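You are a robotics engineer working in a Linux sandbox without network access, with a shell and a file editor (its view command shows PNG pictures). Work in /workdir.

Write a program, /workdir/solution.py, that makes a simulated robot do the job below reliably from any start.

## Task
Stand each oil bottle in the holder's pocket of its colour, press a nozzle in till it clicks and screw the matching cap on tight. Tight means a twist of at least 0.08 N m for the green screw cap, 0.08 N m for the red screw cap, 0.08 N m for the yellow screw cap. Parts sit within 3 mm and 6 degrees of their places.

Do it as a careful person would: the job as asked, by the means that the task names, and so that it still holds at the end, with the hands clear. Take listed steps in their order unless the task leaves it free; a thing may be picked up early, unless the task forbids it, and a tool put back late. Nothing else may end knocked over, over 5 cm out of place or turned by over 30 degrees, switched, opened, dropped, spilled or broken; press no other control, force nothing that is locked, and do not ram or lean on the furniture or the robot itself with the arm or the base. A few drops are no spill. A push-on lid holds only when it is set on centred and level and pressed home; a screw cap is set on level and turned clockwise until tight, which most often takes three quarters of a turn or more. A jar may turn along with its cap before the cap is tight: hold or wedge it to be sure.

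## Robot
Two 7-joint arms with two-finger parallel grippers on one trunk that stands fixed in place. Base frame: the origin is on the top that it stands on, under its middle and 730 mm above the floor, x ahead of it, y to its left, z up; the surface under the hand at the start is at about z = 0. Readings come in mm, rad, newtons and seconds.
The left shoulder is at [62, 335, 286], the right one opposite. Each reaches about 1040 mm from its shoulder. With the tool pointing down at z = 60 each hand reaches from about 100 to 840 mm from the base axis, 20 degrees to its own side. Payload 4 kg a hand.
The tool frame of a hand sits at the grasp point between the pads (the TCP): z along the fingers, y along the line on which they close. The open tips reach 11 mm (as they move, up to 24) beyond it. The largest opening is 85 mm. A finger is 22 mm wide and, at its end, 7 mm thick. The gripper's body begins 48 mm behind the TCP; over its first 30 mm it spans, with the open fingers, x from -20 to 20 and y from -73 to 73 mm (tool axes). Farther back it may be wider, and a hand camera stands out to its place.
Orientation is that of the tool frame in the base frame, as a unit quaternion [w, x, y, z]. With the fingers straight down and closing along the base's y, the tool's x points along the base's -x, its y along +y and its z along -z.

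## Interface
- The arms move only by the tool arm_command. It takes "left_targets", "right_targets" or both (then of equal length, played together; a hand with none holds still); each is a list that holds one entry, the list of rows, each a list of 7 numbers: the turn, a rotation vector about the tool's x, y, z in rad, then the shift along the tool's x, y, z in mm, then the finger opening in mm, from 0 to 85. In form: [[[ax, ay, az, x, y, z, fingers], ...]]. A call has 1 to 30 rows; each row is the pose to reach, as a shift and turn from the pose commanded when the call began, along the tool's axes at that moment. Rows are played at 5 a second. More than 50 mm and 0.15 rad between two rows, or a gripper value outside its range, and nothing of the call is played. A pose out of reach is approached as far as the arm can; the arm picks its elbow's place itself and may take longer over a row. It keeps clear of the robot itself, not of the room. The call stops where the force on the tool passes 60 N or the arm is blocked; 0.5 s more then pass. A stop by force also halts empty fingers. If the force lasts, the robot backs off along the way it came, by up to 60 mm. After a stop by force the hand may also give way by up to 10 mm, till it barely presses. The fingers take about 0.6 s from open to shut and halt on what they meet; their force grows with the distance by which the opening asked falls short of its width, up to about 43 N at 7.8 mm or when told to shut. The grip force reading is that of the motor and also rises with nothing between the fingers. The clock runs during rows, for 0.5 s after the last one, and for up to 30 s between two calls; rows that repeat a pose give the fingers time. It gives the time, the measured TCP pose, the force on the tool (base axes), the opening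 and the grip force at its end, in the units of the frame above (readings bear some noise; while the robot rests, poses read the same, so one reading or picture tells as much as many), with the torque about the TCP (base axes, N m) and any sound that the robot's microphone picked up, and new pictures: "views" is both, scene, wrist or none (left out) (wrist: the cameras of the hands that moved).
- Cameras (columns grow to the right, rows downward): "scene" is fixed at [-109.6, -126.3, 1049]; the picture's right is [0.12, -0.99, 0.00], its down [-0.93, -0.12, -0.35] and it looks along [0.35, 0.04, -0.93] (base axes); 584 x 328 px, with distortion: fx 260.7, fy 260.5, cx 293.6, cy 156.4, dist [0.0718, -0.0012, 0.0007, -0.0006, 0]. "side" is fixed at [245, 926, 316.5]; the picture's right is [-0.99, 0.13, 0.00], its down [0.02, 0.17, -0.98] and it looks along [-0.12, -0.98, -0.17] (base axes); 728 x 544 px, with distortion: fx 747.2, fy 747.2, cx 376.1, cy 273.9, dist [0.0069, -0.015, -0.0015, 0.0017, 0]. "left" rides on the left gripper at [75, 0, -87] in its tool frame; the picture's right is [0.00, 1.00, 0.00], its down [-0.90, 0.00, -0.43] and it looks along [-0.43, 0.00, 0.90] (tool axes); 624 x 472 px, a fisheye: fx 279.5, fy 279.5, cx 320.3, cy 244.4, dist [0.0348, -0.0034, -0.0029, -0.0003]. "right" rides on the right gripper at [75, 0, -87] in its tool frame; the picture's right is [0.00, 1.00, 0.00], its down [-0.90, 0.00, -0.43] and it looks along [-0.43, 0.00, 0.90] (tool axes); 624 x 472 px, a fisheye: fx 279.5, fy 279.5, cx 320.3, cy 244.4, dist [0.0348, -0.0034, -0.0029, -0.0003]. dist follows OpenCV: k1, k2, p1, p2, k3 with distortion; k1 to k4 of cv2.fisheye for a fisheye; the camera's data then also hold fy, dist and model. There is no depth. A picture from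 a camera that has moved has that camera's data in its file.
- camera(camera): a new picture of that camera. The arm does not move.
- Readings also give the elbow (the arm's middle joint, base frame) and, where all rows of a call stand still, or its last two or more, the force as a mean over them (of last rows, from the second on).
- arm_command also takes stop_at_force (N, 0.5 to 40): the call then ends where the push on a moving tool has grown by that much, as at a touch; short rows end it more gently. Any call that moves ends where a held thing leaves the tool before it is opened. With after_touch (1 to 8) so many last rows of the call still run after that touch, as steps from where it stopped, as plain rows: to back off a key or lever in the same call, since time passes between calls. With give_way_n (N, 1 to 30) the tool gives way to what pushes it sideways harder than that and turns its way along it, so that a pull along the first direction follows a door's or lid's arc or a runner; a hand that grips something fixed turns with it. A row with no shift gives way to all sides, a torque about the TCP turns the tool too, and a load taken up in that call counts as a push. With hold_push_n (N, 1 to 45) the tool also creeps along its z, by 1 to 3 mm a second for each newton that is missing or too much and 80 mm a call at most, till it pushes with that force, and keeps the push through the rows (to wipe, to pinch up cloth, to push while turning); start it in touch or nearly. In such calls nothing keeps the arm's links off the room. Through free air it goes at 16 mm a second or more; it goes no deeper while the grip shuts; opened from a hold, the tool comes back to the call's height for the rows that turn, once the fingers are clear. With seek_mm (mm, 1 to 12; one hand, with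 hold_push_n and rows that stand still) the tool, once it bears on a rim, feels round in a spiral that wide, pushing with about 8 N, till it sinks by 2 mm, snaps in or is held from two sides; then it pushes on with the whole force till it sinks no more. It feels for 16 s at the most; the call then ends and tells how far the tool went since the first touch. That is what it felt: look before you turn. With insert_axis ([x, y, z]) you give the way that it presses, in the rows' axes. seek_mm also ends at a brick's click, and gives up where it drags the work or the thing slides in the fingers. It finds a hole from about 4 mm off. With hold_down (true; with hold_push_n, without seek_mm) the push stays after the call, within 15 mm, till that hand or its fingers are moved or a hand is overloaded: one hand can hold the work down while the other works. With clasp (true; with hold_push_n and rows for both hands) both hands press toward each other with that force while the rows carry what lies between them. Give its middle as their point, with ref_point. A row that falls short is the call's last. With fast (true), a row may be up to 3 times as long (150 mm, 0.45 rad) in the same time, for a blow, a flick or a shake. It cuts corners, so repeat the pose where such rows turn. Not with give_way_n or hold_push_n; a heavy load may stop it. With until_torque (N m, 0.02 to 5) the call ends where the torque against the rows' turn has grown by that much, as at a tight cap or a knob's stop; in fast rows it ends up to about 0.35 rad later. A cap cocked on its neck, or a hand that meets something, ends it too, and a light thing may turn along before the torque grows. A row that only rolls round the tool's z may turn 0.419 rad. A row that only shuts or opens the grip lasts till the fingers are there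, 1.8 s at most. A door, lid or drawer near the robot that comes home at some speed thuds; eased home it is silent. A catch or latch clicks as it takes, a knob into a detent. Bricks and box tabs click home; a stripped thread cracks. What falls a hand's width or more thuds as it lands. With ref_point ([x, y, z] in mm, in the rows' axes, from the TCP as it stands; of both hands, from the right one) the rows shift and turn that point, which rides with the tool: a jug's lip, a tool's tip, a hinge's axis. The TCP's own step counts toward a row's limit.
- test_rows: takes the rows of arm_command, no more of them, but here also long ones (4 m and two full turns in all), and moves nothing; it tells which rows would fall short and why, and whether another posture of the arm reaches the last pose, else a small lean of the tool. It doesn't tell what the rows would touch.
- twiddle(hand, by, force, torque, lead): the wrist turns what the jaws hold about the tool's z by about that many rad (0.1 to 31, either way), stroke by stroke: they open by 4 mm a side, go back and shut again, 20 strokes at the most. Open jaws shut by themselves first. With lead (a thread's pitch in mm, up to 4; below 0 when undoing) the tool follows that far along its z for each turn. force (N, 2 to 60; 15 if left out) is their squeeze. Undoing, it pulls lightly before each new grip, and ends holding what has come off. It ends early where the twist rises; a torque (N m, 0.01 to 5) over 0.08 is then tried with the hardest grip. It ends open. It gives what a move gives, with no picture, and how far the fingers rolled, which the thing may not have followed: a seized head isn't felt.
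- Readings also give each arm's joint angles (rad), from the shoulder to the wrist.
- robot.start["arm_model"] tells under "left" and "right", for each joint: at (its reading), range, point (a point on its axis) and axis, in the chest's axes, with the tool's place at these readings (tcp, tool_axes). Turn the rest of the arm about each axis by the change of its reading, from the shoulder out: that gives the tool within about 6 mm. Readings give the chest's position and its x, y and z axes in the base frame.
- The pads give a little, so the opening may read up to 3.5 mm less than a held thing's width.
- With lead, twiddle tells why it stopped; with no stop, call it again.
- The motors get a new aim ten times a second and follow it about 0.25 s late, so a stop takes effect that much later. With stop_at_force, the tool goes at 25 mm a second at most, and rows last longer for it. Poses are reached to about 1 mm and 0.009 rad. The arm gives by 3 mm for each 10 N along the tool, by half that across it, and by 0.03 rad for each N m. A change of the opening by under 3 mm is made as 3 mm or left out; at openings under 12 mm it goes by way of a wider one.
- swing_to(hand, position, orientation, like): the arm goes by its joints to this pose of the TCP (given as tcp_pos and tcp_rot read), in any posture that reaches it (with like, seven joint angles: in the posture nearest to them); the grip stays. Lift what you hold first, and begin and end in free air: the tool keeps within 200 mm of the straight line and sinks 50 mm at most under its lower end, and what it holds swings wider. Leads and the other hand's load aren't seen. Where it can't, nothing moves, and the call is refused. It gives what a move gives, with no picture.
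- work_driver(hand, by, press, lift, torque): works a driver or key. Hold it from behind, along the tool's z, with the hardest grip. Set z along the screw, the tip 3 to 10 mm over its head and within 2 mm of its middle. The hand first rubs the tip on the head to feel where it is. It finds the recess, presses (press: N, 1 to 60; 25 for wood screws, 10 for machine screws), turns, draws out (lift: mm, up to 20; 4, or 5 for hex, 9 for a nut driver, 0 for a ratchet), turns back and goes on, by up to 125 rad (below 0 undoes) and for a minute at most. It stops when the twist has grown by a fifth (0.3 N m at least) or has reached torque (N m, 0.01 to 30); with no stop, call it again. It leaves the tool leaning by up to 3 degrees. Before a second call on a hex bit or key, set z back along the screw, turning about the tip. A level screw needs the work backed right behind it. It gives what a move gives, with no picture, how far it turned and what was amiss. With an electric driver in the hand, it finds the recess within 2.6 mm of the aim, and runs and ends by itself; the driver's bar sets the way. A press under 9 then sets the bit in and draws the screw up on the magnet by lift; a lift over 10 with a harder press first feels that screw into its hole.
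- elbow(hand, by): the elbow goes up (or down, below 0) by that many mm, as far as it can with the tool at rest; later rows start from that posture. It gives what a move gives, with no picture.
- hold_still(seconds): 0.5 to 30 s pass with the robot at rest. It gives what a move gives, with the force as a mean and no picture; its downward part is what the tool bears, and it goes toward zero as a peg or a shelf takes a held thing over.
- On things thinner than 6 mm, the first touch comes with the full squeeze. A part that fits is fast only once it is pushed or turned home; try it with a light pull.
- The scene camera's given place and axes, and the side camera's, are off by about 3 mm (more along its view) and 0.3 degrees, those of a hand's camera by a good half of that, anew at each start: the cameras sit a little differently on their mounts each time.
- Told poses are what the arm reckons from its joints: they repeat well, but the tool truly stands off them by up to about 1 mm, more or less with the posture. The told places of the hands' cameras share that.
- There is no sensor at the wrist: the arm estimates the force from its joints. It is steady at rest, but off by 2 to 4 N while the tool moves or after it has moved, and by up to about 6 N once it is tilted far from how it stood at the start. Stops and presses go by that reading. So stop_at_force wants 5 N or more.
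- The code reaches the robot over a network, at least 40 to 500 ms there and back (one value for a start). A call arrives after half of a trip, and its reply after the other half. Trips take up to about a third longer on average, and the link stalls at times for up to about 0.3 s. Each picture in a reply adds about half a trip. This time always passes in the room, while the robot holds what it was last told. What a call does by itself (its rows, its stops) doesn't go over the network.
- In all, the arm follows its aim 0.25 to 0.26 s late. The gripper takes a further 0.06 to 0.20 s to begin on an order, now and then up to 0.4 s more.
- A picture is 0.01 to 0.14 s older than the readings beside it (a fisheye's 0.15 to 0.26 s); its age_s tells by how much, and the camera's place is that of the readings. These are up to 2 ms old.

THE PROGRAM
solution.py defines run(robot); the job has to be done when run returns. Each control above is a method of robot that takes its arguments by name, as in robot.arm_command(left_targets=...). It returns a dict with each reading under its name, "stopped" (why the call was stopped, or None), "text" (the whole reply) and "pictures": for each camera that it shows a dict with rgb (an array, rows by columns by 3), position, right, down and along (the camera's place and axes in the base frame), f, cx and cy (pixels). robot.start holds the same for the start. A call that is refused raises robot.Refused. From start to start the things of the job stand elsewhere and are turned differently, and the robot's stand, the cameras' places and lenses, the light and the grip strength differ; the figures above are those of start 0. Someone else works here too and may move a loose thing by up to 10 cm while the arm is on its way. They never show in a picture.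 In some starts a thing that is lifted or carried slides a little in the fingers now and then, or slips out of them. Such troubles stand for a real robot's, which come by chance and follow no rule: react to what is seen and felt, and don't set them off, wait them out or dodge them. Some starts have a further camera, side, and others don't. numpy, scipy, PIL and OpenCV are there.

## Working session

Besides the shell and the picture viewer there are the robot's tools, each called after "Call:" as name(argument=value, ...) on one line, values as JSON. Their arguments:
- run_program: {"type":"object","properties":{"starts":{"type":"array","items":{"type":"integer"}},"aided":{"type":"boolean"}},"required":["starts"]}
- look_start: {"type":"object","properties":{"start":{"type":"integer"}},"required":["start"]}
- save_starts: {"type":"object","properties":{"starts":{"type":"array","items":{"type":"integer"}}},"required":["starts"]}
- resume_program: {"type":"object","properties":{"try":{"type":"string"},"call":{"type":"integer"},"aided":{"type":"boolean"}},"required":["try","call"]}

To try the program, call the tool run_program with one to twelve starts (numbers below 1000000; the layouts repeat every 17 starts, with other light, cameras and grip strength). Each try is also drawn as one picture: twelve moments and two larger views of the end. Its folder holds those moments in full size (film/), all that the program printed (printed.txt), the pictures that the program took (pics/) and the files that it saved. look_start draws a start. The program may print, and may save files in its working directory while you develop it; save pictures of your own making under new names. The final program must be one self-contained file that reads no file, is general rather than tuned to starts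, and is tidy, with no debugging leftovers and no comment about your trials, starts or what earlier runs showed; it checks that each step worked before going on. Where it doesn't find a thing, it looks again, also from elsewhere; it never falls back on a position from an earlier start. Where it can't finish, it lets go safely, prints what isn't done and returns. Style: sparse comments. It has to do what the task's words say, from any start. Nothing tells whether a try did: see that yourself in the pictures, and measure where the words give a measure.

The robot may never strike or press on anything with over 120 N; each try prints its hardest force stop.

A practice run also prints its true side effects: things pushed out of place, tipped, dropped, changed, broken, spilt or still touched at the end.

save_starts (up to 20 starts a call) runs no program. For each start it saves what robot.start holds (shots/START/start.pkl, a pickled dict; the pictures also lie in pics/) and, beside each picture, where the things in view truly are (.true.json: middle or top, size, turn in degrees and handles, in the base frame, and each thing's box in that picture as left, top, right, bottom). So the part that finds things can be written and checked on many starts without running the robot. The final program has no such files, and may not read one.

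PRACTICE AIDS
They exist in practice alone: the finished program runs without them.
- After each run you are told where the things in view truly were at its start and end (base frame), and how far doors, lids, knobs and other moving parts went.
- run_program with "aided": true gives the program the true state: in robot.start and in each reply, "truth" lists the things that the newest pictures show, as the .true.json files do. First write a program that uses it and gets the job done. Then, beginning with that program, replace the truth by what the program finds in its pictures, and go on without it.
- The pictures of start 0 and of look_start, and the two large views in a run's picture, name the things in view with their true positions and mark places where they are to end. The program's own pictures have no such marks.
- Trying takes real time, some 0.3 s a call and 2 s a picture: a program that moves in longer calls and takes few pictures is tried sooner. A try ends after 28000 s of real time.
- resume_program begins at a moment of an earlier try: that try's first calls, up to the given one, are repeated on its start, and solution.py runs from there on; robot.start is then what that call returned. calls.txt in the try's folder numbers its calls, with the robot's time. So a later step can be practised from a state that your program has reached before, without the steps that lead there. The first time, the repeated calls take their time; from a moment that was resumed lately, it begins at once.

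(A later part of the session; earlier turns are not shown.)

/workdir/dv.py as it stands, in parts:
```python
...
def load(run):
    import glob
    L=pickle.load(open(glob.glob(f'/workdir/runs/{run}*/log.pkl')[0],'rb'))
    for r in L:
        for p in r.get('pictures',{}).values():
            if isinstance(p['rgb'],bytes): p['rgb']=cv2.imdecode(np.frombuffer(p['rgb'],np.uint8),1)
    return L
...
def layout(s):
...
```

```bash
cd /workdir && cat lg.py dv.py; ls runs; python3 lg.py 016_start36 | grep -n -i -B25 "not in its pocket" | cut -c1-230 | head -90
```

```text
# usage: lg.py run [pattern]  - compact view of out.txt
import sys,glob,re
for d in sorted(glob.glob(f'/workdir/runs/{sys.argv[1]}*')):
    print('--',d.split('/')[-1])
    for l in open(d+'/out.txt'):
        if re.search(sys.argv[2] if len(sys.argv)>2 else r'^(?!  \.)',l): print(l.rstrip()[:int(sys.argv[3]) if len(sys.argv)>3 else 200])
import numpy as np,cv2,pickle,json
from scipy.spatial.transform import Rotation as Rot
def q2R(q): return Rot.from_quat([q[1],q[2],q[3],q[0]]).as_matrix()
def proj(c,P):
    P=np.asarray(P,float); M=np.array([c['right'],c['down'],c['along']]); X=(P-np.array(c['position']))@M.T
    d=c['dist']
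    if c['model']=='fisheye':
        r=np.hypot(X[...,0],X[...,1])+1e-9; t=np.arctan2(r,X[...,2]); t2=t*t
        s=t*(1+t2*(d[0]+t2*(d[1]+t2*(d[2]+t2*d[3]))))/r; u,v=X[...,0]*s,X[...,1]*s
    else:
        x,y=X[...,0]/X[...,2],X[...,1]/X[...,2]; r=x*x+y*y; k=1+r*(d[0]+r*(d[1]+r*d[4]))
        u=x*k+2*d[2]*x*y+d[3]*(r+2*x*x); v=y*k+d[2]*(r+2*y*y)+2*d[3]*x*y
    return np.stack([c['cx']+c['f']*u,c['cy']+c['fy']*v],-1)
def ray(c,uv):
    uv=np.asarray(uv,float).reshape(-1,1,2); K=np.array([[c['f'],0,c['cx']],[0,c['fy'],c['cy']],[0,0,1]])
    n=(cv2.fisheye.undistortPoints(uv,K,np.array(c['dist'])) if c['model']=='fisheye' else cv2.undistortPoints(uv,K,np.array(c['dist']))).reshape(-1,2)
    d=np.c_[n,np.ones(len(n))]@np.array([c['right'],c['down'],c['along']]); return d/np.linalg.norm(d,axis=1)[:,None]
def hit(c,uv,z=0):
    d=ray(c,uv); o=np.array(c['position']); return o+d*((z-o[2])/d[:,2])[:,None]
def line(im,c,a,b,col,sc=1,n=12):
    p=(proj(c,np.linspace(a,b,n))+.5)*sc-.5
    cv2.polylines(im,[np.round(p*16).astype(np.int32)],False,col,1,cv2.LINE_AA,4)
def box(im,c,cen,half,R=np.eye(3),col=(0,255,255),sc=1):
    import itertools
    V=np.array(list(itertools.product((-1,1),repeat=3)))
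    for i in range(8):
        for j in range(i):
            if np.abs(V[i]-V[j]).sum()==2: line(im,c,cen+R@(V[i]*half),cen+R@(V[j]*half),col,sc)
def bgr(c,sc=1,g=1):
    im=c['rgb'][...,::-1].copy()
    if g!=1: im=(255*(im/255.)**g).astype(np.uint8)
    return cv2.resize(im,None,fx=sc,fy=sc,interpolation=cv2.INTER_CUBIC)
def load(run):
    import glob
    L=pickle.load(open(glob.glob(f'/workdir/runs/{run}*/log.pkl')[0],'rb'))
    for r in L:
        for p in r.get('pictures',{}).values():
            if isinstance(p['rgb'],bytes): p['rgb']=cv2.imdecode(np.frombuffer(p['rgb'],np.uint8),1)
    return L
def grid(ims,cols,path='v/a.png',sc=1):
    H=max(i.shape[0] for i in ims);W=max(i.shape[1] for i in ims)
    ims=[np.pad(i if i.ndim==3 else np.dstack([i]*3),((0,H-i.shape[0]),(0,W-i.shape[1]),(0,0))) for i in ims]
    while len(ims)%cols: ims.append(ims[0]*0)
    im=np.vstack([np.hstack(ims[i:i+cols]) for i in range(0,len(ims),cols)])
    cv2.imwrite('/workdir/'+path,cv2.resize(im,None,fx=sc,fy=sc,interpolation=cv2.INTER_AREA))
NAMES={'amla oil bottle':('bottle','green'),'hibiscus oil bottle':('bottle','red'),'sesame oil bottle':('bottle','yellow'),'green screw cap':('cap','green'),'red screw cap':('cap','red'),'yellow screw cap':('cap','yellow'),'white nozzle':('nozzle','white'),'leaflet':('leaflet','white'),'nozzle stand':('stand','wood'),'spare carton':('carton','wood')}
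def layout(s):
    import glob
    th={}
    for f in glob.glob(f'/workdir/shots/{s%17}/pics/*.true.json'):
        for t in json.load(open(f))['things']: th[(t['name'],tuple(t['centre']))]=t
    out=[(*NAMES[t['name']],np.array(t['centre']),t['yaw']) for t in th.values()]
    _,_,c,y=next(o for o in out if o[0]=='stand'); R=Rot.from_euler('z',y,degrees=True).as_matrix()
    out.append(('holder','white',c*[1,1,0]+R@[-265,-45,20.5],y))
    if not any(o[0]=='carton' for o in out): out.append(('carton','wood',c*[1,1,0]+R@[315,45,100],y+7))
    return out
SURVEYS=[17,18,19,20,22,24,25,28,29,30,31]
002_start7
003_start7
004_start0
005_start3
006_start17
006_start18
006_start19
007_start17
007_start18
007_start19
007_start20
007_start22
007_start24
007_start25
007_start28
007_start29
007_start30
007_start31
008_start6
009_start6
010_start6
011_start6
012_start6
013_start6
014_start6
015_start6
016_start34
016_start35
016_start36
016_start37
016_start38
016_start39
016_start40
016_start41
016_start42
016_start43
016_start44
016_start45
8-  # found white nozzle [ 291.6 -267.3    9. ] [-0.73 -0.68  0.  ] 0.97 1.0
9-  # found white holder [ 258.7 -119.8   20.5] [0. 0. 1.] 0.89 1.2
10-  # found red bottle [300.1  94.4  59. ] [0. 0. 1.] 0.79 1.2
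11-  # found yellow bottle [ 102.5 -118.    59. ] [0. 0. 1.] 0.68 1.2
12-  # found yellow cap [ 195.9 -120.5   14.1] [0.78 0.62 0.  ] 0.78 1.2
13-  # found white nozzle [348.1 -80.4   9. ] [-0.51 -0.86  0.  ] 0.82 1.2
14-  # found white nozzle [ 137.6 -184.7    9. ] [-0.63 -0.77  0.  ] 0.72 1.2
15-  # labels [[0.0, 0.0, 0.0], [0.0, 0.0, 0.0], [0.0, 0.0, 0.0]]
16-  # labels [[0.0, 0.0, 1.0], [0.0, 0.8, 0.0], [0.9, 0.0, 0.0]]
17-  # ===== white nozzle left to None tilts 0 0
18-the red cap is not where it was; trying again
19-  # ===== white nozzle left to None tilts 0 0
20-  # close white nozzle 0.92 1.0 [-0.1 -0.2  0. ] [-0.3 -0.6  0. ]
21-  # width 27.2 30.0
22-  # hand white nozzle fit [ 1.  -0.  -1.6] -10.8 0.79 0.92 TRUE [-0.3  0.3 -0.1] tilt 92 (expected 90)
23-  # hand white nozzle fit [-9.6  0.  13.9] 2.8 0.41 1.0 TRUE [ 0.  -0.5  0.1] tilt 92 (expected 90)
24-  # hand white nozzle fit [-1.  -0.   0.3] -22.0 0.6 0.95 TRUE [-0.3  0.2 -0.7] tilt 92 (expected 90)
25-  # lower -0.3
26-  # ===== green bottle right to white holder tilts 10 10
27-  # close green bottle 0.74 1.0 [-0.1  0.1  0. ] [-0.5 -0.6  0. ]
28-  # width 46.1 46.0
29-  # hand green bottle fit [-4.1  0.   1. ] -3.6 0.52 1.0 TRUE [-0.6 -0.  -0.1] tilt 0 (expected 0)
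30-  # hand green bottle fit [-4.6  0.   1.3] -3.4 0.52 1.0 TRUE [-0.6 -0.2  0.2] tilt 0 (expected 0)
31-  # hand green bottle fit [ 23.1  -0.  -13.5] 5.5 0.49 1.0 TRUE [ 0.1 -0.2 -0.9] tilt 0 (expected 0)
32-  # lower -0.3
33:the green bottle is not in its pocket; trying again
--
74-  # ===== red cap right to red bottle tilts 42 50
75-  # close red cap 0.87 1.0 [-0.8 -0.7  0. ] [-0.5 -1.1  0. ]
76-  # width 27.2 28.0
77-  # hand red cap fit [-0.1  0.  -1.7] 2.3 0.7 1.0 TRUE [-0.5 -0.5 -0.1] tilt 90 (expected 90)
78-  # hand red cap fit [-0.5 -0.  -0.8] 1.4 0.6 1.0 TRUE [-0.5  0.5 -0.1] tilt 90 (expected 90)
79-  # hand red cap fit [-0.5 -0.  -3.8] -7.2 0.5 1.0 TRUE [-1.2  0.3 -0.1] tilt 1 (expected 0)
80-  # lower 0.1
81-  # lower -0.1
82-  # lower -0.1
83-  # ===== yellow cap left to None tilts 10 10
84-  # close yellow cap 0.93 1.0 [-0.4 -0.4  0. ] [-0.4 -0.4  0. ]
85-  # width 27.5 28.0
86-  # hand yellow cap fit [-0.3  0.   0.5] -0.2 0.83 1.0 TRUE [-0.6 -0.9  0.4] tilt 90 (expected 90)
87-  # hand yellow cap fit [-0.6 -0.   0.6] 0.8 0.83 1.0 TRUE [-0.6  0.   0.2] tilt 90 (expected 90)
88-  # hand yellow cap fit [-0.7 -0.   0.2] -0.1 0.77 1.0 TRUE [-1.  -0.9  0.2] tilt 90 (expected 90)
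89-  # lower -0.0
90-  # ===== yellow cap left to yellow bottle tilts 50 40
91-  # close yellow cap 0.89 1.0 [-0.1 -0.2  0. ] [-0.5 -0.5  0. ]
92-  # width 27.2 28.0
93-  # hand yellow cap fit [ 0.2 -0.   0.4] 6.1 0.89 0.65 TRUE [-0.7 -0.9 -1.3] tilt 90 (expected 90)
94-  # hand yellow cap fit [ 0.2 -0.   0.8] 6.9 0.85 0.65 TRUE [-0.5 -0.5 -0.2] tilt 90 (expected 90)
95-  # hand yellow cap fit [-0.1 -0.   1.3] 6.5 0.87 0.66 TRUE [-0.6 -0.8 -0.3] tilt 0 (expected 0)
96-  # lower -0.9
97-  # lower -1.0
98-  # lower -0.1
99:Not done: the green bottle is not in its pocket; the green bottle has no nozzle clicked in; the green bottle has no cap screwed tight
```

```bash
cd /workdir && for s in 36 42 43; do python3 lg.py 016_start$s '' 170 | grep -B16 -A6 "not in its pocket; try" | cut -c1-170; done
```

```text
  # width 46.1 46.0
  # hand green bottle fit [-4.1  0.   1. ] -3.6 0.52 1.0 TRUE [-0.6 -0.  -0.1] tilt 0 (expected 0)
  .[71] t153.8 arm_command right  p[210.3, 297.2, 156.5] tilt10 F[2.1, 1.2, -2.3] w46.1/42.0
  # hand green bottle fit [-4.6  0.   1.3] -3.4 0.52 1.0 TRUE [-0.6 -0.2  0.2] tilt 0 (expected 0)
  .[74] t158.8 arm_command right  p[263.6, -34.5, 144.2] tilt10 F[1.5, 0.5, -1.2] w46.1/42.2
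  # hand green bottle fit [ 23.1  -0.  -13.5] 5.5 0.49 1.0 TRUE [ 0.1 -0.2 -0.9] tilt 0 (expected 0)
  .[77] t163.6 arm_command right {'stop_at_force': 6} p[263.0, -34.5, 95.0] tilt10 F[0.9, 1.6, -1.1] w46.1/41.7 stopped in row 14 (right hand): the force on the tool chan
  # lower -0.3
  .[78] t165.0 arm_command right  p[263.6, -33.8, 95.0] tilt10 F[1.3, 2.6, -1.6] w57.9/0.1
  .[79] t166.8 arm_command right  p[276.1, -33.9, 164.3] tilt10 F[2.6, 2.6, -1.3] w57.9/0.1
  .[82] t170.6 arm_command right  p[275.7, -34.3, 201.4] tilt10 F[2.0, 2.0, -0.3] w57.9/0.1
  .[83] t172.1 arm_command right  p[275.8, -34.2, 201.2] tilt10 F[2.0, 2.1, -0.2] w85.1/0.2
  .[84] t173.2 swing_to left  p[295.3, 529.6, 405.6] tilt0 F[2.4, 2.0, 0.1] w41.6/0.0 dq 0.15
  .[85] t174.4 swing_to right  p[300.0, -29.8, 195.1] tilt0 F[1.5, 2.2, -1.4] w85.1/0.0 dq 0.01
  .[88] t178.2 swing_to left  p[295.3, 529.6, 405.6] tilt0 F[2.5, 2.1, 0.1] w41.6/0.1 dq 0.15
  .[89] t182.2 swing_to right  p[159.8, -29.5, 195.3] tilt0 F[2.2, 1.3, -2.0] w85.1/0.1 dq 0.02
the green bottle is not in its pocket; trying again
  .[94] t191.5 swing_to right  p[332.3, -143.5, 260.7] tilt0 F[1.4, 2.2, -1.7] w85.1/0.0 dq 0.06
  .[95] t196.2 swing_to right  p[386.5, -347.4, 331.5] tilt0 F[2.2, 1.5, -2.2] w85.1/0.1 dq 0.18
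  .[96] t200.9 swing_to right  p[295.1, -530.3, 405.6] tilt0 F[1.5, 2.4, -1.2] w85.1/0.1 dq 0.07
  .[97] t202.0 swing_to left  p[295.3, 529.6, 405.6] tilt0 F[2.4, 2.0, 0.0] w41.6/0.1 dq 0.15
  .[100] t205.2 swing_to left  p[295.3, 529.6, 405.6] tilt0 F[2.4, 2.0, 0.1] w41.6/0.0 dq 0.15
  .[101] t209.9 swing_to right  p[366.9, -348.2, 331.1] tilt0 F[0.4, 0.6, -1.1] w85.1/0.0 dq 0.28
  # width 46.1 46.0
  # hand red bottle fit [-39.1   0.   21. ] -18.1 0.32 1.0 TRUE [ 0.8  0.2 -0.3] tilt 0 (expected 0)
  .[38] t101.9 arm_command right  p[186.8, 300.9, 154.4] tilt20 F[0.1, -1.0, -1.1] w46.1/46.7
  # hand red bottle fit [-15.7   0.   14.4] 9.9 0.36 1.0 TRUE [ 1.3 -0.1 -0.5] tilt 0 (expected 0)
  .[41] t106.3 arm_command right  p[215.2, 129.4, 145.1] tilt20 F[-0.2, 0.8, -1.5] w46.1/46.7
  # hand red bottle fit [ 2.5 -0.   2.4] 7.5 0.27 1.0 TRUE [ 0.5 -0.4  0.2] tilt 0 (expected 0)
  .[44] t111.2 arm_command right {'stop_at_force': 6} p[215.4, 129.8, 96.1] tilt20 F[0.0, -0.6, 2.0] w46.1/46.5 stopped in row 14 (right hand): the force on the tool chan
  # lower -0.1
  .[45] t112.7 arm_command right  p[215.4, 129.8, 96.1] tilt20 F[-0.1, -0.6, 1.8] w58.0/0.1
  .[46] t114.3 arm_command right  p[240.0, 129.5, 162.6] tilt20 F[-0.8, 0.0, 0.4] w58.0/0.0
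  .[49] t118.3 arm_command right  p[239.5, 129.6, 201.9] tilt20 F[0.8, -0.3, -1.7] w58.0/0.1
  .[50] t120.0 arm_command right  p[239.6, 129.8, 202.1] tilt20 F[0.3, 0.1, -1.2] w85.2/0.1
  .[51] t121.6 swing_to left  p[295.2, 529.9, 406.2] tilt0 F[1.9, -0.5, 1.2] w85.2/0.1 dq 0.34
  .[52] t123.3 swing_to right  p[230.0, 110.1, 195.4] tilt0 F[3.1, -0.8, 0.1] w85.2/0.0 dq 0.01
  .[55] t128.0 swing_to left  p[295.2, 529.9, 406.2] tilt0 F[1.7, -0.5, 1.1] w85.2/0.0 dq 0.34
  .[56] t133.2 swing_to right  p[230.0, 180.0, 194.7] tilt0 F[-0.2, 1.2, -0.3] w85.2/0.1 dq 0.05
the red bottle is not in its pocket; trying again
  .[61] t142.1 swing_to right  p[452.5, -64.6, 281.6] tilt0 F[-0.3, 0.4, 0.7] w85.2/0.0 dq 0.02
  .[62] t144.6 swing_to right  p[455.0, -353.0, 353.4] tilt0 F[1.6, -1.6, 0.0] w85.2/0.1 dq 0.01
  .[63] t147.2 swing_to right  p[294.2, -530.4, 405.8] tilt0 F[-0.9, 0.3, 0.2] w85.2/0.1 dq 0.24
  .[64] t148.9 swing_to left  p[295.2, 529.9, 406.2] tilt0 F[1.7, -0.3, 1.1] w85.2/0.0 dq 0.34
  .[67] t153.8 swing_to left  p[295.2, 529.9, 406.2] tilt0 F[1.7, -0.5, 1.5] w85.2/0.1 dq 0.34
  .[68] t156.6 swing_to right  p[416.3, -249.9, 336.6] tilt1 F[1.2, 0.7, 1.5] w85.2/0.1 dq 0.10
  .[25] t75.6 arm_command right {'stop_at_force': 8} p[372.4, -16.6, 86.9] tilt10 F[1.1, -0.8, 3.1] w63.9/0.2
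  .[26] t77.3 arm_command right  p[372.6, -16.6, 87.3] tilt10 F[1.2, -0.5, 2.7] w46.1/43.5
  # width 46.1 46.0
  # hand green bottle fit [ 4.5 -0.  -4.2] -2.3 0.52 1.0 TRUE [-0.1  0.2 -0. ] tilt 0 (expected 0)
  .[29] t80.7 arm_command right  p[380.1, -25.8, 156.9] tilt10 F[0.0, 0.5, -0.2] w46.1/43.8
  # hand green bottle fit [ 23.5  -0.  -14.4] 3.8 0.57 1.0 TRUE [ 0.2 -0.5  0. ] tilt 0 (expected 0)
  .[32] t84.9 arm_command right  p[262.7, 65.2, 144.4] tilt10 F[0.1, -0.4, 0.6] w46.1/43.5
  # hand green bottle fit [ 22.6   0.  -12.8] 5.1 0.51 1.0 TRUE [-0.2  0.3 -0.3] tilt 0 (expected 0)
  .[35] t90.1 arm_command right {'stop_at_force': 6} p[263.3, 65.5, 95.4] tilt10 F[-0.6, -0.5, 3.0] w46.1/43.4 stopped in row 14 (right hand): the force on the tool chang
  # lower 0.1
  .[36] t91.5 arm_command right  p[263.3, 65.5, 95.4] tilt10 F[-0.7, -0.3, 2.6] w58.0/0.0
  .[37] t93.2 arm_command right  p[275.2, 65.1, 164.6] tilt10 F[0.1, -0.9, -0.7] w58.0/0.1
  .[40] t97.8 arm_command right  p[275.3, 65.1, 201.2] tilt10 F[0.6, 0.2, 0.7] w58.0/0.0
  .[41] t99.3 arm_command right  p[275.3, 65.2, 200.9] tilt10 F[0.7, 0.2, 0.8] w85.2/0.1
  .[42] t102.4 swing_to right  p[299.8, 40.2, 194.9] tilt0 F[-0.6, -0.2, 1.5] w85.2/0.0 dq 0.01
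  .[45] t107.3 swing_to right  p[159.3, -30.4, 195.6] tilt0 F[1.2, 0.1, 1.1] w85.2/0.0 dq 0.05
the green bottle is not in its pocket; trying again
  .[50] t118.8 swing_to right  p[333.0, -145.1, 261.1] tilt0 F[-0.4, 0.2, 2.7] w85.2/0.1 dq 0.04
  .[51] t123.7 swing_to right  p[386.8, -348.1, 332.2] tilt0 F[1.1, 0.3, 0.3] w85.2/0.2 dq 0.12
  .[52] t128.5 swing_to right  p[294.9, -529.7, 406.3] tilt0 F[0.0, -0.3, 1.2] w85.2/0.0 dq 0.41
  .[55] t134.3 swing_to right  p[492.2, -267.3, 323.2] tilt4 F[-0.2, -2.2, 1.1] w85.2/0.1 dq 0.06
  .[56] t137.5 swing_to right  p[369.8, 110.1, 195.0] tilt0 F[0.7, -1.0, 2.2] w85.2/0.1 dq 0.02
  .[59] t142.9 swing_to right  p[229.9, 179.9, 259.9] tilt0 F[1.1, -1.1, 0.4] w85.2/0.1 dq 0.01
```

```bash
cd /workdir && for s in 34 39; do python3 lg.py 016_start$s '' 190 | grep -B12 -A2 -E "missed|can't make" | cut -c1-190; done; python3 lg.py 016_start44 '' 190 | grep -B8 -A4 "no clear way" 
```

```text
  .[189] t307.1 swing_to right  p[294.6, -530.4, 405.7] tilt0 F[1.1, 1.1, -0.5] w30.4/0.0 dq 0.09
  .[190] t311.6 swing_to left  p[456.9, 295.8, 348.4] tilt9 F[-1.1, 0.6, -1.8] w30.4/0.1 dq 0.08
  .[191] t316.2 swing_to left  p[386.9, -24.0, 284.0] tilt16 F[-2.7, 2.5, -2.2] w30.4/0.0 dq 0.03
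  .[192] t320.8 swing_to left  p[83.0, -222.6, 210.0] tilt20 F[-1.3, 0.4, -1.7] w30.4/0.1 dq 0.04
  .[195] t324.4 arm_command left  p[84.5, -222.7, 85.5] tilt20 F[-3.3, -0.2, 2.3] w36.4/0.0
  # close white nozzle 0.52 1.0 [1.5 1.2 0. ] [2.6 1.6 0. ]
  .[198] t326.7 arm_command left  p[85.5, -221.0, 85.9] tilt20 F[-2.8, -1.6, 0.3] w36.4/0.1
  .[199] t329.5 arm_command left {'stop_at_force': 8} p[72.2, -234.6, 34.2] tilt20 F[-1.4, -1.5, 1.2] w36.4/0.0
  .[200] t331.2 arm_command left  p[73.6, -236.3, 39.0] tilt20 F[-1.8, 0.0, 5.7] w0.0/29.9
  # width 0.0 18.0
  .[201] t333.2 arm_command left  p[73.7, -236.3, 39.2] tilt20 F[-3.0, -0.6, -0.4] w36.0/0.1
  .[202] t334.6 arm_command left  p[86.5, -221.1, 86.4] tilt20 F[0.2, -0.8, -0.8] w36.0/0.0
the left hand missed the white nozzle; trying again
  .[203] t336.0 arm_command left  p[85.2, -221.1, 205.1] tilt20 F[-3.3, -2.3, 0.5] w36.0/0.0
  # found white nozzle [  69.7 -251.2   13.5] [0. 0. 1.] 0.74 1.0
--
  .[248] t419.7 arm_command left  p[147.8, -170.5, 81.9] tilt10 F[-2.1, -0.3, -3.2] w27.2/40.1
  # hand yellow cap fit [ 0.1 -0.  -0.3] 2.0 0.86 0.69 TRUE [0.7 0.3 0.2] tilt 90 (expected 90)
  .[251] t422.5 arm_command left  p[161.3, -198.0, 42.8] tilt10 F[-0.7, 1.0, 1.1] w27.2/39.7
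  # hand yellow cap fit [ 0.4 -0.   0.1] 3.1 0.81 0.69 TRUE [ 0.5  0.2 -0.2] tilt 90 (expected 90)
  .[254] t425.2 arm_command left {'stop_at_force': 6} p[161.1, -198.3, 26.9] tilt10 F[-0.2, -0.6, 5.0] w27.2/39.9
  # lower -0.5
  .[255] t426.8 arm_command left  p[161.2, -197.8, 25.7] tilt10 F[-0.9, -1.0, 1.2] w40.0/0.1
  .[256] t428.1 arm_command left  p[165.2, -189.2, 79.3] tilt10 F[-2.7, -0.4, -1.8] w40.0/0.1
  # ===== white nozzle left to None tilts 16 16
  .[259] t438.4 arm_command left  p[164.9, -188.8, 204.2] tilt10 F[0.3, -0.6, -1.6] w40.0/0.1
  .[260] t445.1 swing_to left  p[185.2, -196.2, 301.2] tilt14 F[-3.0, -0.9, -2.1] w40.0/0.0 dq 0.02
  .[261] t448.4 swing_to left  p[70.2, -196.4, 213.8] tilt15 F[1.2, 0.8, -1.2] w40.0/0.0 dq 0.01
the left arm can't make that move; trying again
  # ===== white nozzle left to None tilts 20 20
  .[264] t459.0 swing_to left  p[126.1, -208.6, 209.6] tilt20 F[-3.5, -0.1, -1.0] w40.0/0.1 dq 0.02
  .[212] t457.6 swing_to left  p[126.1, -2.8, 202.5] tilt10 F[0.1, -0.5, -1.5] w30.5/0.1 dq 0.00
  .[213] t460.6 swing_to left  p[60.0, -170.9, 245.8] tilt40 F[0.0, -1.9, 1.4] w30.5/0.1 dq 0.03
  .[214] t463.8 swing_to left  p[134.9, -193.3, 281.9] tilt51 F[0.6, 1.1, 0.6] w30.5/0.1 dq 0.03
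  .[215] t465.7 swing_to left  p[135.2, -192.8, 212.3] tilt51 F[0.3, -1.9, 1.1] w30.5/0.0 dq 0.01
  .[218] t470.7 arm_command left  p[147.6, -263.8, 63.4] tilt51 F[0.7, -0.9, 0.4] w30.5/0.1
  # close white nozzle 0.8 1.0 [-0.  -1.5  0. ] [-0.6 -2.3  0. ]
  .[221] t473.9 arm_command left  p[147.0, -264.7, 63.1] tilt51 F[1.1, -1.8, 0.5] w30.5/0.0
  .[222] t476.9 arm_command left {'stop_at_force': 8} p[153.9, -302.8, 32.9] tilt51 F[0.2, -1.6, 1.1] w30.5/0.1  {'left hand out of reach, approached as far as the arm can': "row 11 (row 11:
  .[223] t477.9 arm_command left {'stop_at_force': 8} p[153.9, -302.7, 33.1] tilt51 F[0.3, -1.8, 1.1] w30.5/0.1  {'left hand out of reach, approached as far as the arm can': "row 1 (row 1: t
  # width 30.5 18.0
  .[224] t479.3 arm_command left  p[153.9, -302.7, 33.1] tilt51 F[0.2, -1.7, 1.1] w30.5/0.0
  .[225] t480.9 arm_command left  p[147.1, -264.3, 62.6] tilt51 F[0.7, -0.6, -0.7] w30.5/0.1
the left hand missed the white nozzle; trying again
  .[226] t483.2 arm_command left  p[133.8, -196.8, 206.7] tilt51 F[0.9, -0.5, -0.8] w30.5/0.1
  # found white nozzle [ 154.7 -317.9    9. ] [ 0.39 -0.92  0.  ] 0.94 1.0
--
  .[229] t488.6 swing_to right  p[294.7, -529.9, 405.7] tilt0 F[1.2, 0.8, -0.6] w30.5/0.1 dq 0.24
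  .[230] t491.2 swing_to left  p[284.1, -218.4, 234.2] tilt50 F[-0.6, -1.6, 0.3] w30.5/0.0 dq 0.01
  .[231] t493.3 swing_to left  p[428.3, -217.8, 387.9] tilt62 F[1.1, -1.9, 0.4] w30.5/0.0 dq 0.02
  .[232] t496.4 swing_to left  p[162.6, -248.7, 210.1] tilt30 F[0.5, -1.3, 1.4] w30.5/0.1 dq 0.03
  .[235] t500.7 arm_command left  p[158.4, -284.6, 75.6] tilt30 F[-0.1, -1.9, 0.4] w34.4/0.1
  # close white nozzle 0.8 1.0 [ 0.  -0.1  0. ] [0.4 0.1 0. ]
  .[238] t503.7 arm_command left  p[158.3, -284.1, 75.6] tilt30 F[0.6, -1.3, 0.3] w34.4/0.0
  .[239] t506.7 arm_command left {'stop_at_force': 8} p[155.1, -308.7, 33.7] tilt30 F[1.2, -1.1, 2.3] w34.4/0.1  {'left hand out of reach, approached as far as the arm can': "row 11 (row 11:
  .[240] t507.7 arm_command left {'stop_at_force': 8} p[155.0, -308.7, 33.9] tilt30 F[1.2, -1.1, 2.1] w34.4/0.1  {'left hand out of reach, approached as far as the arm can': "row 1 (row 1: t
  # width 34.4 22.0
  .[241] t509.1 arm_command left  p[155.0, -308.7, 33.8] tilt30 F[1.2, -1.2, 2.0] w34.4/0.0
  .[242] t510.7 arm_command left  p[159.1, -283.3, 76.2] tilt30 F[1.2, -1.1, -0.2] w34.4/0.1
the left hand missed the white nozzle; trying again
  .[243] t512.8 arm_command left  p[163.2, -249.4, 205.6] tilt30 F[0.0, -0.9, -0.7] w34.4/0.1
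  # found white nozzle [ 155.1 -317.8    9. ] [ 0.35 -0.94  0.  ] 0.8 1.0
  # ===== white nozzle left to None tilts 51 51
  .[246] t518.8 swing_to right  p[294.7, -530.0, 405.7] tilt0 F[1.3, 0.7, -0.8] w30.5/0.1 dq 0.24
  .[247] t521.0 swing_to left  p[221.3, -241.5, 244.1] tilt39 F[0.9, 0.9, 0.6] w34.4/0.1 dq 0.02
  .[248] t523.6 swing_to left  p[163.1, -237.9, 191.7] tilt44 F[2.2, -3.4, 1.1] w34.4/0.1 dq 0.02
  .[249] t526.2 swing_to left  p[133.7, -194.0, 212.5] tilt51 F[1.4, -0.2, -1.6] w34.4/0.0 dq 0.02
the left arm can't make that move; trying again
  # ===== white nozzle left to None tilts 30 30
  .[252] t532.9 swing_to right  p[294.7, -529.9, 405.7] tilt0 F[1.2, 0.6, -0.6] w30.5/0.0 dq 0.24
  .[253] t535.7 swing_to left  p[161.1, -239.6, 192.4] tilt44 F[2.2, -1.9, 1.2] w34.4/0.1 dq 0.04
  .[254] t538.4 swing_to left  p[220.5, -242.3, 244.1] tilt39 F[-1.3, -0.9, 1.9] w34.4/0.1 dq 0.01
  .[255] t540.2 swing_to left  p[164.0, -249.2, 210.3] tilt30 F[1.3, -2.0, -0.4] w34.4/0.1 dq 0.01
the left arm can't make that move; trying again
  # ===== white nozzle left to None tilts 45 45
  .[258] t546.3 swing_to right  p[294.7, -530.0, 405.7] tilt0 F[1.1, 0.5, -0.5] w30.5/0.1 dq 0.24
  .[84] t144.5 arm_command right  p[258.1, -102.0, 146.3] tilt10 F[-0.9, -0.2, -3.5] w28.1/38.5
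  # hand yellow bottle fit [-1.2  0.  -1.9] -5.0 0.72 1.0 TRUE [-0.1 -0.4  0.1] tilt 0 (expected 0)
  .[87] t149.2 arm_command right {'stop_at_force': 6} p[259.2, -101.4, 97.9] tilt10 F[-1.2, 1.7, -1.5] w28.1/38.4 stopped in row 14 (right hand): the force on the tool changed by as mu
  # lower 0.6
  .[88] t150.6 arm_command right  p[258.8, -101.6, 97.7] tilt10 F[-2.8, 1.4, -1.6] w40.0/0.0
  .[89] t152.2 arm_command right  p[258.6, -89.3, 167.4] tilt10 F[0.3, -1.0, -3.1] w40.0/0.0
  # ===== white nozzle right to green bottle tilts 61 30
  .[92] t156.2 arm_command right  p[258.1, -89.5, 203.9] tilt10 F[-1.2, -0.2, -2.4] w40.0/0.1
no clear way for the right arm; trying again
  # ===== white nozzle left to green bottle tilts 20 70
  .[93] t160.7 swing_to right  p[384.9, -303.1, 302.1] tilt5 F[-1.5, -1.5, -1.3] w40.0/0.1 dq 0.09
  .[94] t163.8 swing_to right  p[294.7, -530.1, 406.3] tilt0 F[-2.1, 1.8, -3.7] w40.0/0.1 dq 0.33
  .[95] t167.1 swing_to left  p[420.3, 312.5, 351.3] tilt7 F[1.0, 0.6, -1.1] w85.1/0.1 dq 0.04
```

```bash
cd /workdir && python3 lg.py 016_start41 '' 230 | grep -B9 -A14 -E "slipped out.*trying" | cut -c1-230; cat runs/016_start41/calls.txt | head -5; ls runs/016_start41
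```

```text
  # close white nozzle 0.93 1.0 [ 0.3 -0.   0. ] [ 0.5 -0.1  0. ]
  .[109] t214.4 arm_command right  p[384.1, 262.5, 79.9] tilt20 F[0.7, 2.3, -1.0] w36.0/0.1
  .[110] t217.2 arm_command right {'stop_at_force': 8} p[374.9, 278.8, 27.7] tilt20 F[-1.1, -0.3, 1.0] w36.0/0.0
  .[111] t218.8 arm_command right  p[375.1, 278.7, 27.8] tilt20 F[-1.3, -0.8, 0.9] w17.6/50.7
  # width 17.6 18.0
  # hand white nozzle fit [-1.  -0.   1.7] 2.3 0.74 0.93 TRUE [-0.4  0.8 -0.1] tilt 90 (expected 90)
  .[114] t221.9 arm_command right  p[384.5, 262.0, 79.6] tilt20 F[-1.0, 1.1, 0.9] w7.2/2.5
  # hand white nozzle fit [-16.9   0.   20.1] 7.3 0.0 0.23 TRUE [-120.    -2.6   11.1] tilt 90 (expected 90)
  .[117] t223.6 arm_command right  p[384.2, 261.6, 79.6] tilt20 F[0.4, 0.5, 1.3] w0.0/40.1 stopped in row 1 (right hand): the held thing left the tool; the comma
the white nozzle slipped out of the right hand; trying again
  .[119] t229.2 arm_command right  p[384.5, 261.8, 206.5] tilt20 F[-0.5, -0.2, 1.8] w0.0/39.9
  .[122] t234.0 swing_to right  p[558.9, -226.1, 328.5] tilt6 F[0.4, 2.4, 0.1] w0.0/40.2 dq 0.04
  .[123] t236.8 swing_to right  p[294.9, -530.4, 405.8] tilt0 F[0.6, 0.8, 1.3] w0.0/39.8 dq 0.09
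  .[124] t238.6 swing_to left  p[295.0, 529.9, 405.7] tilt0 F[-0.7, -0.6, 0.0] w85.1/0.0 dq 0.43
  .[127] t242.9 arm_command right  p[295.3, -530.3, 405.7] tilt0 F[0.6, 0.9, 1.3] w85.1/0.1
  .[128] t244.8 swing_to left  p[295.0, 529.9, 405.7] tilt0 F[-0.6, -0.7, 0.1] w85.1/0.1 dq 0.43
  .[129] t247.8 swing_to right  p[517.9, -252.8, 360.7] tilt1 F[-0.8, 0.5, 0.3] w85.1/0.0 dq 0.02
  .[130] t250.7 swing_to right  p[368.7, 180.7, 260.1] tilt0 F[-0.3, 1.5, 0.5] w85.1/0.0 dq 0.01
  # found white nozzle [427.4 177.3   9. ] [-0.44  0.9   0.  ] 0.86 1.2
  # ===== white nozzle left to green bottle tilts 20 70
  .[133] t258.0 swing_to right  p[517.3, -256.6, 360.4] tilt0 F[1.1, 3.4, 0.4] w85.1/0.0 dq 0.04
  .[134] t261.0 swing_to right  p[294.9, -530.0, 406.0] tilt0 F[-1.0, -0.1, 0.4] w85.1/0.2 dq 0.11
  .[135] t268.0 swing_to left  p[390.6, 241.1, 308.4] tilt13 F[-1.0, 0.5, 0.9] w85.1/0.0 dq 0.07
  .[136] t275.0 swing_to left  p[168.6, -10.0, 210.5] tilt20 F[-0.9, -2.2, 3.3] w85.1/0.1 dq 0.02
--
  # close white nozzle 0.96 1.0 [-0. -0.  0.] [-0.  -0.2  0. ]
  .[179] t341.9 arm_command right  p[180.5, 57.8, 83.6] tilt16 F[-2.8, 2.9, 0.7] w35.6/0.1
  .[180] t344.7 arm_command right {'stop_at_force': 8} p[175.5, 72.2, 30.6] tilt16 F[-0.1, 0.4, -1.7] w35.6/0.0
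  .[181] t346.4 arm_command right  p[175.5, 72.2, 30.7] tilt16 F[1.0, 0.0, 0.2] w17.6/50.8
  # width 17.6 18.0
  # hand white nozzle fit [ 0.4 -0.  -0.8] -0.6 0.79 0.91 TRUE [-0.8  0.   0. ] tilt 90 (expected 90)
  .[184] t349.3 arm_command right  p[180.7, 57.9, 83.6] tilt16 F[-2.0, 1.0, -0.1] w17.6/51.0
  # hand white nozzle fit [ 0.4 -0.  -1.2] -2.4 0.75 0.91 TRUE [ 0.1 -0.2  0. ] tilt 90 (expected 90)
  .[187] t354.2 arm_command right  p[234.2, 172.2, 174.5] tilt75 F[-1.6, 2.4, 2.4] w0.0/40.6 stopped in row 16 (right hand): the held thing left the tool; the comm {'heard': 'thud'}
the white nozzle slipped out of the right hand; trying again
  .[189] t359.4 arm_command right  p[234.4, 172.2, 258.0] tilt75 F[-0.6, 2.5, 2.0] w0.0/40.7
  .[192] t364.2 swing_to right  p[433.8, -65.3, 367.8] tilt62 F[0.6, 4.5, 0.7] w0.0/40.7 dq 0.03
  .[193] t367.3 swing_to right  p[414.3, -385.4, 367.7] tilt33 F[-0.6, 2.0, 2.1] w0.0/40.9 dq 0.00
  .[194] t370.2 swing_to right  p[294.6, -529.6, 405.8] tilt0 F[-0.4, 2.4, 1.0] w0.0/40.9 dq 0.17
  .[197] t375.2 arm_command right  p[294.9, -530.5, 405.7] tilt0 F[-1.4, 0.4, 1.3] w84.8/0.0
  .[198] t378.2 swing_to right  p[474.4, -211.7, 350.0] tilt1 F[0.9, 0.3, 2.6] w84.8/0.0 dq 0.07
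  .[199] t381.3 swing_to right  p[229.9, 180.2, 259.7] tilt0 F[1.2, 2.9, 1.3] w84.8/0.1 dq 0.07
  .[202] t395.1 swing_to right  p[230.0, 40.0, 259.9] tilt0 F[0.2, 1.2, 0.1] w84.8/0.0 dq 0.00
  .[205] t400.7 arm_command left  p[295.5, 530.1, 405.9] tilt0 F[0.7, 0.5, 1.5] w85.1/0.1
  .[206] t404.6 swing_to right  p[389.9, -139.4, 311.7] tilt0 F[0.5, 1.7, 1.0] w84.8/0.1 dq 0.05
  .[207] t408.5 swing_to right  p[406.3, -361.8, 360.3] tilt0 F[1.9, 2.1, 1.2] w84.8/0.1 dq 0.07
  .[208] t412.5 swing_to right  p[294.7, -530.4, 405.8] tilt0 F[0.9, 1.8, 1.2] w84.8/0.1 dq 0.34
  .[209] t423.1 swing_to left  p[300.1, 390.2, 195.2] tilt0 F[0.4, 0.0, 2.0] w85.1/0.1 dq 0.22
  .[212] t437.6 swing_to left  p[295.7, 529.9, 405.7] tilt0 F[-1.0, -0.1, 0.2] w85.1/0.0 dq 0.06
1 1.1 s test_rows
2 2.5 s arm_command
3 16.5 s swing_to
4 19.3 s swing_to
5 22.0 s swing_to
calls.txt
film
film.png
log.pkl
out.txt
pics
printed.txt
solution.py
```

```bash
cd /workdir && cat runs/016_start41/printed.txt | tail -20 | cut -c1-600; python3 - <<'E'
import pickle
L=pickle.load(open('runs/016_start41/log.pkl','rb'))
for k in list(range(110,122))+list(range(184,193)):
    r=L[k]; print(k,r['call'],r['t'],r['right_gripper_width'],r.get('heard'),[(t['centre'],t['tilt']) for t in r.get('truth',[]) if t['name']=='white nozzle'])
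E
```

```text
the green cap is not where it was; trying again | the white nozzle slipped out of the right hand; trying again | the white nozzle slipped out of the right hand; trying again | no way to take the white nozzle; trying again | Not done: the yellow bottle has no nozzle clicked in; the yellow bottle has no cap screwed tight | real 1481
110 arm_command 217.2 36.0 None [([369.0, 291.0, 9.0], 90), ([168.0, 81.0, 9.0], 90), ([198.0, 6.0, 9.0], 90)]
111 arm_command 218.8 17.6 None [([369.0, 291.0, 9.0], 90), ([168.0, 81.0, 9.0], 90), ([198.0, 6.0, 9.0], 90)]
112 hold_still 220.0 17.6 None [([369.0, 291.0, 9.0], 90), ([168.0, 81.0, 9.0], 90), ([198.0, 6.0, 9.0], 90)]
113 camera 220.0 17.6 None [([369.0, 291.0, 9.0], 90), ([168.0, 81.0, 9.0], 90), ([198.0, 6.0, 9.0], 90)]
114 arm_command 221.9 7.2 None [([400.0, 235.0, 23.0], 35), ([168.0, 81.0, 9.0], 90), ([198.0, 6.0, 9.0], 90)]
115 hold_still 223.0 0.0 None [([429.0, 178.0, 9.0], 90), ([168.0, 81.0, 9.0], 90), ([198.0, 6.0, 9.0], 90)]
116 camera 223.0 0.0 None [([429.0, 178.0, 9.0], 90), ([168.0, 81.0, 9.0], 90), ([198.0, 6.0, 9.0], 90)]
117 arm_command 223.6 0.0 None [([429.0, 178.0, 9.0], 90), ([168.0, 81.0, 9.0], 90), ([198.0, 6.0, 9.0], 90)]
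118 hold_still 227.2 0.0 None [([429.0, 178.0, 9.0], 90), ([168.0, 81.0, 9.0], 90), ([198.0, 6.0, 9.0], 90)]
119 arm_command 229.2 0.0 None [([429.0, 178.0, 9.0], 90), ([168.0, 81.0, 9.0], 90), ([198.0, 6.0, 9.0], 90)]
120 hold_still 230.3 0.0 None [([429.0, 178.0, 9.0], 90), ([168.0, 81.0, 9.0], 90), ([198.0, 6.0, 9.0], 90)]
121 camera 230.3 0.0 None [([429.0, 178.0, 9.0], 90), ([168.0, 81.0, 9.0], 90), ([198.0, 6.0, 9.0], 90)]
184 arm_command 349.3 17.6 snap [([429.0, 178.0, 9.0], 90), ([173.0, 66.0, 62.0], 90), ([261.0, 265.0, 132.0], 0)]
185 hold_still 350.4 17.6 snap [([429.0, 178.0, 9.0], 90), ([172.0, 66.0, 62.0], 90), ([261.0, 265.0, 132.0], 0)]
186 camera 350.4 17.6 snap [([429.0, 178.0, 9.0], 90), ([172.0, 66.0, 62.0], 90), ([261.0, 265.0, 132.0], 0)]
187 arm_command 354.2 0.0 thud [([429.0, 178.0, 9.0], 90), ([386.0, 326.0, 12.0], 79), ([261.0, 265.0, 132.0], 0)]
188 hold_still 357.9 0.0 thud [([429.0, 178.0, 9.0], 90), ([-507.0, 1224.0, -721.0], 90), ([261.0, 265.0, 132.0], 0)]
189 arm_command 359.4 0.0 thud [([429.0, 178.0, 9.0], 90), ([-506.0, 1222.0, -721.0], 90), ([261.0, 265.0, 132.0], 0)]
190 hold_still 360.5 0.0 thud [([429.0, 178.0, 9.0], 90), ([-506.0, 1222.0, -721.0], 90), ([261.0, 265.0, 132.0], 0)]
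191 camera 360.5 0.0 thud [([429.0, 178.0, 9.0], 90), ([-506.0, 1222.0, -721.0], 90), ([261.0, 265.0, 132.0], 0)]
192 swing_to 364.2 0.0 thud [([429.0, 178.0, 9.0], 90), ([-506.0, 1222.0, -721.0], 90), ([261.0, 265.0, 132.0], 0)]
```

View /workdir/runs/016_start41/film.png

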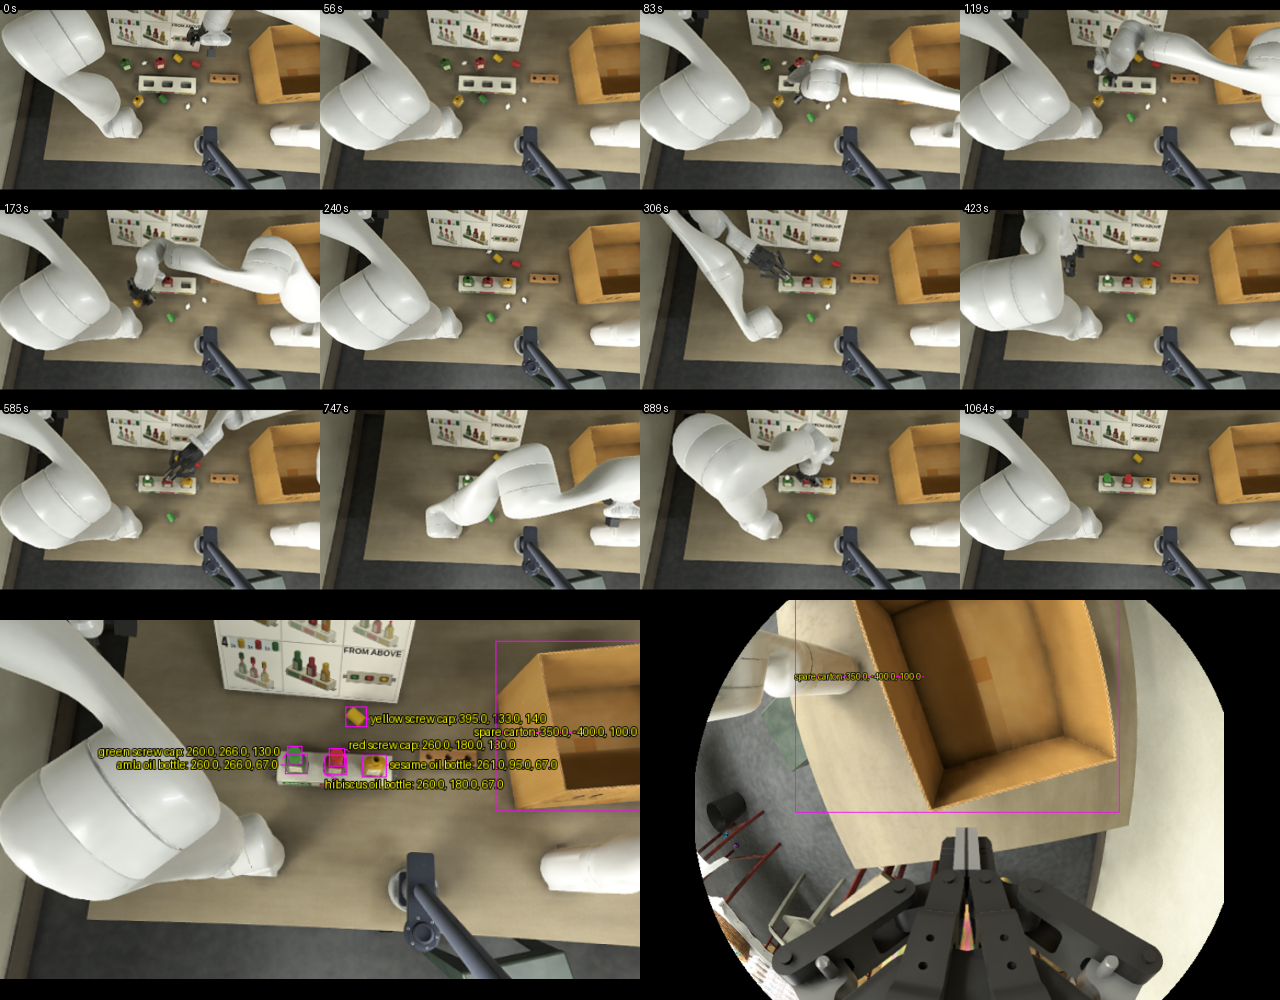

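```bash
cd /workdir && grep -h "out of reach" runs/016_start*/out.txt | sed 's/.*out of reach/OOR/' | cut -c1-420 | sort | uniq -c; grep -c "out of reach" runs/016_start*/out.txt; python3 lg.py 016_start39 '' 150 | sed -n '/.\[255\]/,/.\[300\]/p' | head -50;  python3 -c "
import dv
for o in dv.layout(39): print(o)"
```

```text
      2 OOR, approached as far as the arm can': "row 1 (row 1: the arm would meet the robot's body; short by 3.0 mm and 0.0 rad)"}
      2 OOR, approached as far as the arm can': "row 11 (row 11: the arm would meet the robot's body; short by 7.0 mm and 0.0 rad)"}
runs/016_start34/out.txt:0
runs/016_start35/out.txt:0
runs/016_start36/out.txt:0
runs/016_start37/out.txt:0
runs/016_start38/out.txt:0
runs/016_start39/out.txt:4
runs/016_start40/out.txt:0
runs/016_start41/out.txt:0
runs/016_start42/out.txt:0
runs/016_start43/out.txt:0
runs/016_start44/out.txt:0
runs/016_start45/out.txt:0
  .[255] t540.2 swing_to left  p[164.0, -249.2, 210.3] tilt30 F[1.3, -2.0, -0.4] w34.4/0.1 dq 0.01
the left arm can't make that move; trying again
  # ===== white nozzle left to None tilts 45 45
  .[258] t546.3 swing_to right  p[294.7, -530.0, 405.7] tilt0 F[1.1, 0.5, -0.5] w30.5/0.1 dq 0.24
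  .[259] t548.8 swing_to left  p[186.1, -217.9, 195.8] tilt24 F[0.7, -1.7, 1.1] w34.4/0.1 dq 0.01
  .[260] t551.1 swing_to left  p[219.9, -214.6, 214.9] tilt26 F[2.2, -1.3, 0.6] w34.4/0.0 dq 0.02
  .[261] t553.6 swing_to left  p[225.0, -244.0, 196.3] tilt34 F[1.9, -2.6, -0.4] w34.4/0.0 dq 0.05
  .[262] t556.0 swing_to left  p[160.6, -268.4, 208.0] tilt45 F[1.3, -1.2, 1.2] w34.4/0.1 dq 0.07
  .[265] t560.7 arm_command left  p[162.8, -269.1, 65.9] tilt45 F[-0.4, -1.2, 2.0] w40.3/0.0
  # close white nozzle 0.93 1.0 [-0.6 -0.3  0. ] [-1.4 -0.8  0. ]
  .[268] t563.7 arm_command left  p[159.9, -268.9, 65.9] tilt45 F[1.8, -0.2, 0.7] w40.3/0.1
  .[269] t566.7 arm_command left {'stop_at_force': 8} p[153.8, -307.8, 26.8] tilt45 F[-0.4, -1.5, -0.1] w40.3/0.0
  .[270] t568.5 arm_command left  p[154.3, -307.8, 26.8] tilt45 F[-0.5, -1.2, 0.1] w21.3/37.9
  # width 21.3 22.0
  # hand white nozzle fit [-1.8 -0.   3.1] 5.2 0.71 1.0 TRUE [ 0.  -1.5 -0.1] tilt 91 (expected 90)
  .[273] t572.3 arm_command left  p[161.0, -268.2, 65.7] tilt45 F[0.3, -1.4, 0.5] w21.3/37.6
  # hand white nozzle fit [-0.9  0.   2.9] -9.2 0.53 1.0 TRUE [ 0.7 -0.7 -0.1] tilt 91 (expected 90)
  .[276] t576.5 arm_command left  p[175.5, -229.7, 42.3] tilt45 F[2.6, -3.0, -1.4] w21.3/38.1
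  # hand white nozzle fit [ 24.5  -0.  -26.1] -11.5 0.42 1.0 TRUE [ 0.6 -0.6  0.2] tilt 91 (expected 90)
  .[279] t580.5 arm_command left {'stop_at_force': 6} p[175.3, -229.8, 26.4] tilt45 F[0.6, -2.4, 1.5] w21.3/37.2 stopped in row 5 (left hand): the for
  # lower -0.4
  .[280] t582.1 arm_command left  p[175.3, -229.7, 26.4] tilt45 F[0.6, -2.4, 0.9] w34.4/0.0
  .[281] t583.6 arm_command left  p[160.8, -194.0, 65.4] tilt45 F[0.5, -0.9, 0.1] w34.4/0.1
  # ===== white nozzle left to yellow bottle tilts 10 80
  .[284] t588.4 arm_command left  p[160.4, -194.4, 204.2] tilt45 F[0.8, -2.0, 0.6] w34.4/0.1
  .[285] t590.0 swing_to right  p[294.7, -529.9, 405.7] tilt0 F[1.0, 0.1, -0.4] w30.5/0.1 dq 0.24
  .[286] t593.0 swing_to left  p[285.1, -215.7, 236.4] tilt32 F[-0.1, -2.7, -0.4] w34.4/0.0 dq 0.07
  .[287] t595.6 swing_to left  p[277.3, -237.3, 293.7] tilt24 F[-0.5, -1.3, -0.5] w34.4/0.0 dq 0.00
  .[288] t598.1 swing_to left  p[321.8, -207.2, 403.1] tilt21 F[0.2, -1.5, -0.6] w34.4/0.1 dq 0.01
  .[289] t600.8 swing_to left  p[196.2, -250.6, 209.3] tilt10 F[-0.3, -1.8, 1.6] w34.4/0.2 dq 0.03
  .[292] t605.3 arm_command left  p[197.2, -250.9, 81.8] tilt10 F[-0.9, -0.9, 1.3] w37.2/0.1
  # close white nozzle 0.98 1.0 [0.3 0.  0. ] [0.5 0.1 0. ]
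  .[295] t608.6 arm_command left  p[197.5, -250.8, 81.7] tilt10 F[-0.7, -1.0, -0.5] w37.2/0.1
  .[296] t611.6 arm_command left {'stop_at_force': 8} p[189.6, -244.3, 26.6] tilt10 F[0.1, -1.6, -0.8] w37.2/0.1
  .[297] t613.4 arm_command left  p[189.4, -244.4, 27.0] tilt10 F[0.3, -1.7, -0.4] w17.6/38.3
  # width 17.6 18.0
  # hand white nozzle fit [-0.2  0.   0.1] -0.6 0.79 0.91 TRUE [-0.7  0.3 -0.4] tilt 90 (expected 90)
  .[300] t617.0 arm_command left  p[196.2, -251.2, 82.0] tilt10 F[-1.0, -0.8, -2.0] w17.6/38.2
('bottle', 'green', array([ 22., 217.,  59.]), -54.0)
('bottle', 'red', array([209., 498.,  59.]), -43.0)
('bottle', 'yellow', array([ 87., 133.,  59.]), 130.0)
('nozzle', 'white', array([167., 131.,   9.]), -158.0)
('cap', 'green', array([ 167., -147.,   14.]), -178.0)
('nozzle', 'white', array([ 156., -319.,    9.]), 23.0)
('cap', 'red', array([ 244., -186.,   14.]), -37.0)
('nozzle', 'white', array([171., -68.,   9.]), 125.0)
('cap', 'yellow', array([347., 198.,  14.]), 14.0)
('leaflet', 'white', array([496.,  70., 133.]), -88.0)
('stand', 'wood', array([ 305., -185.,    7.]), -90.0)
('holder', 'white', array([260. ,  80. ,  20.5]), -90.0)
('carton', 'wood', array([ 350., -500.,  100.]), -83.0)
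```

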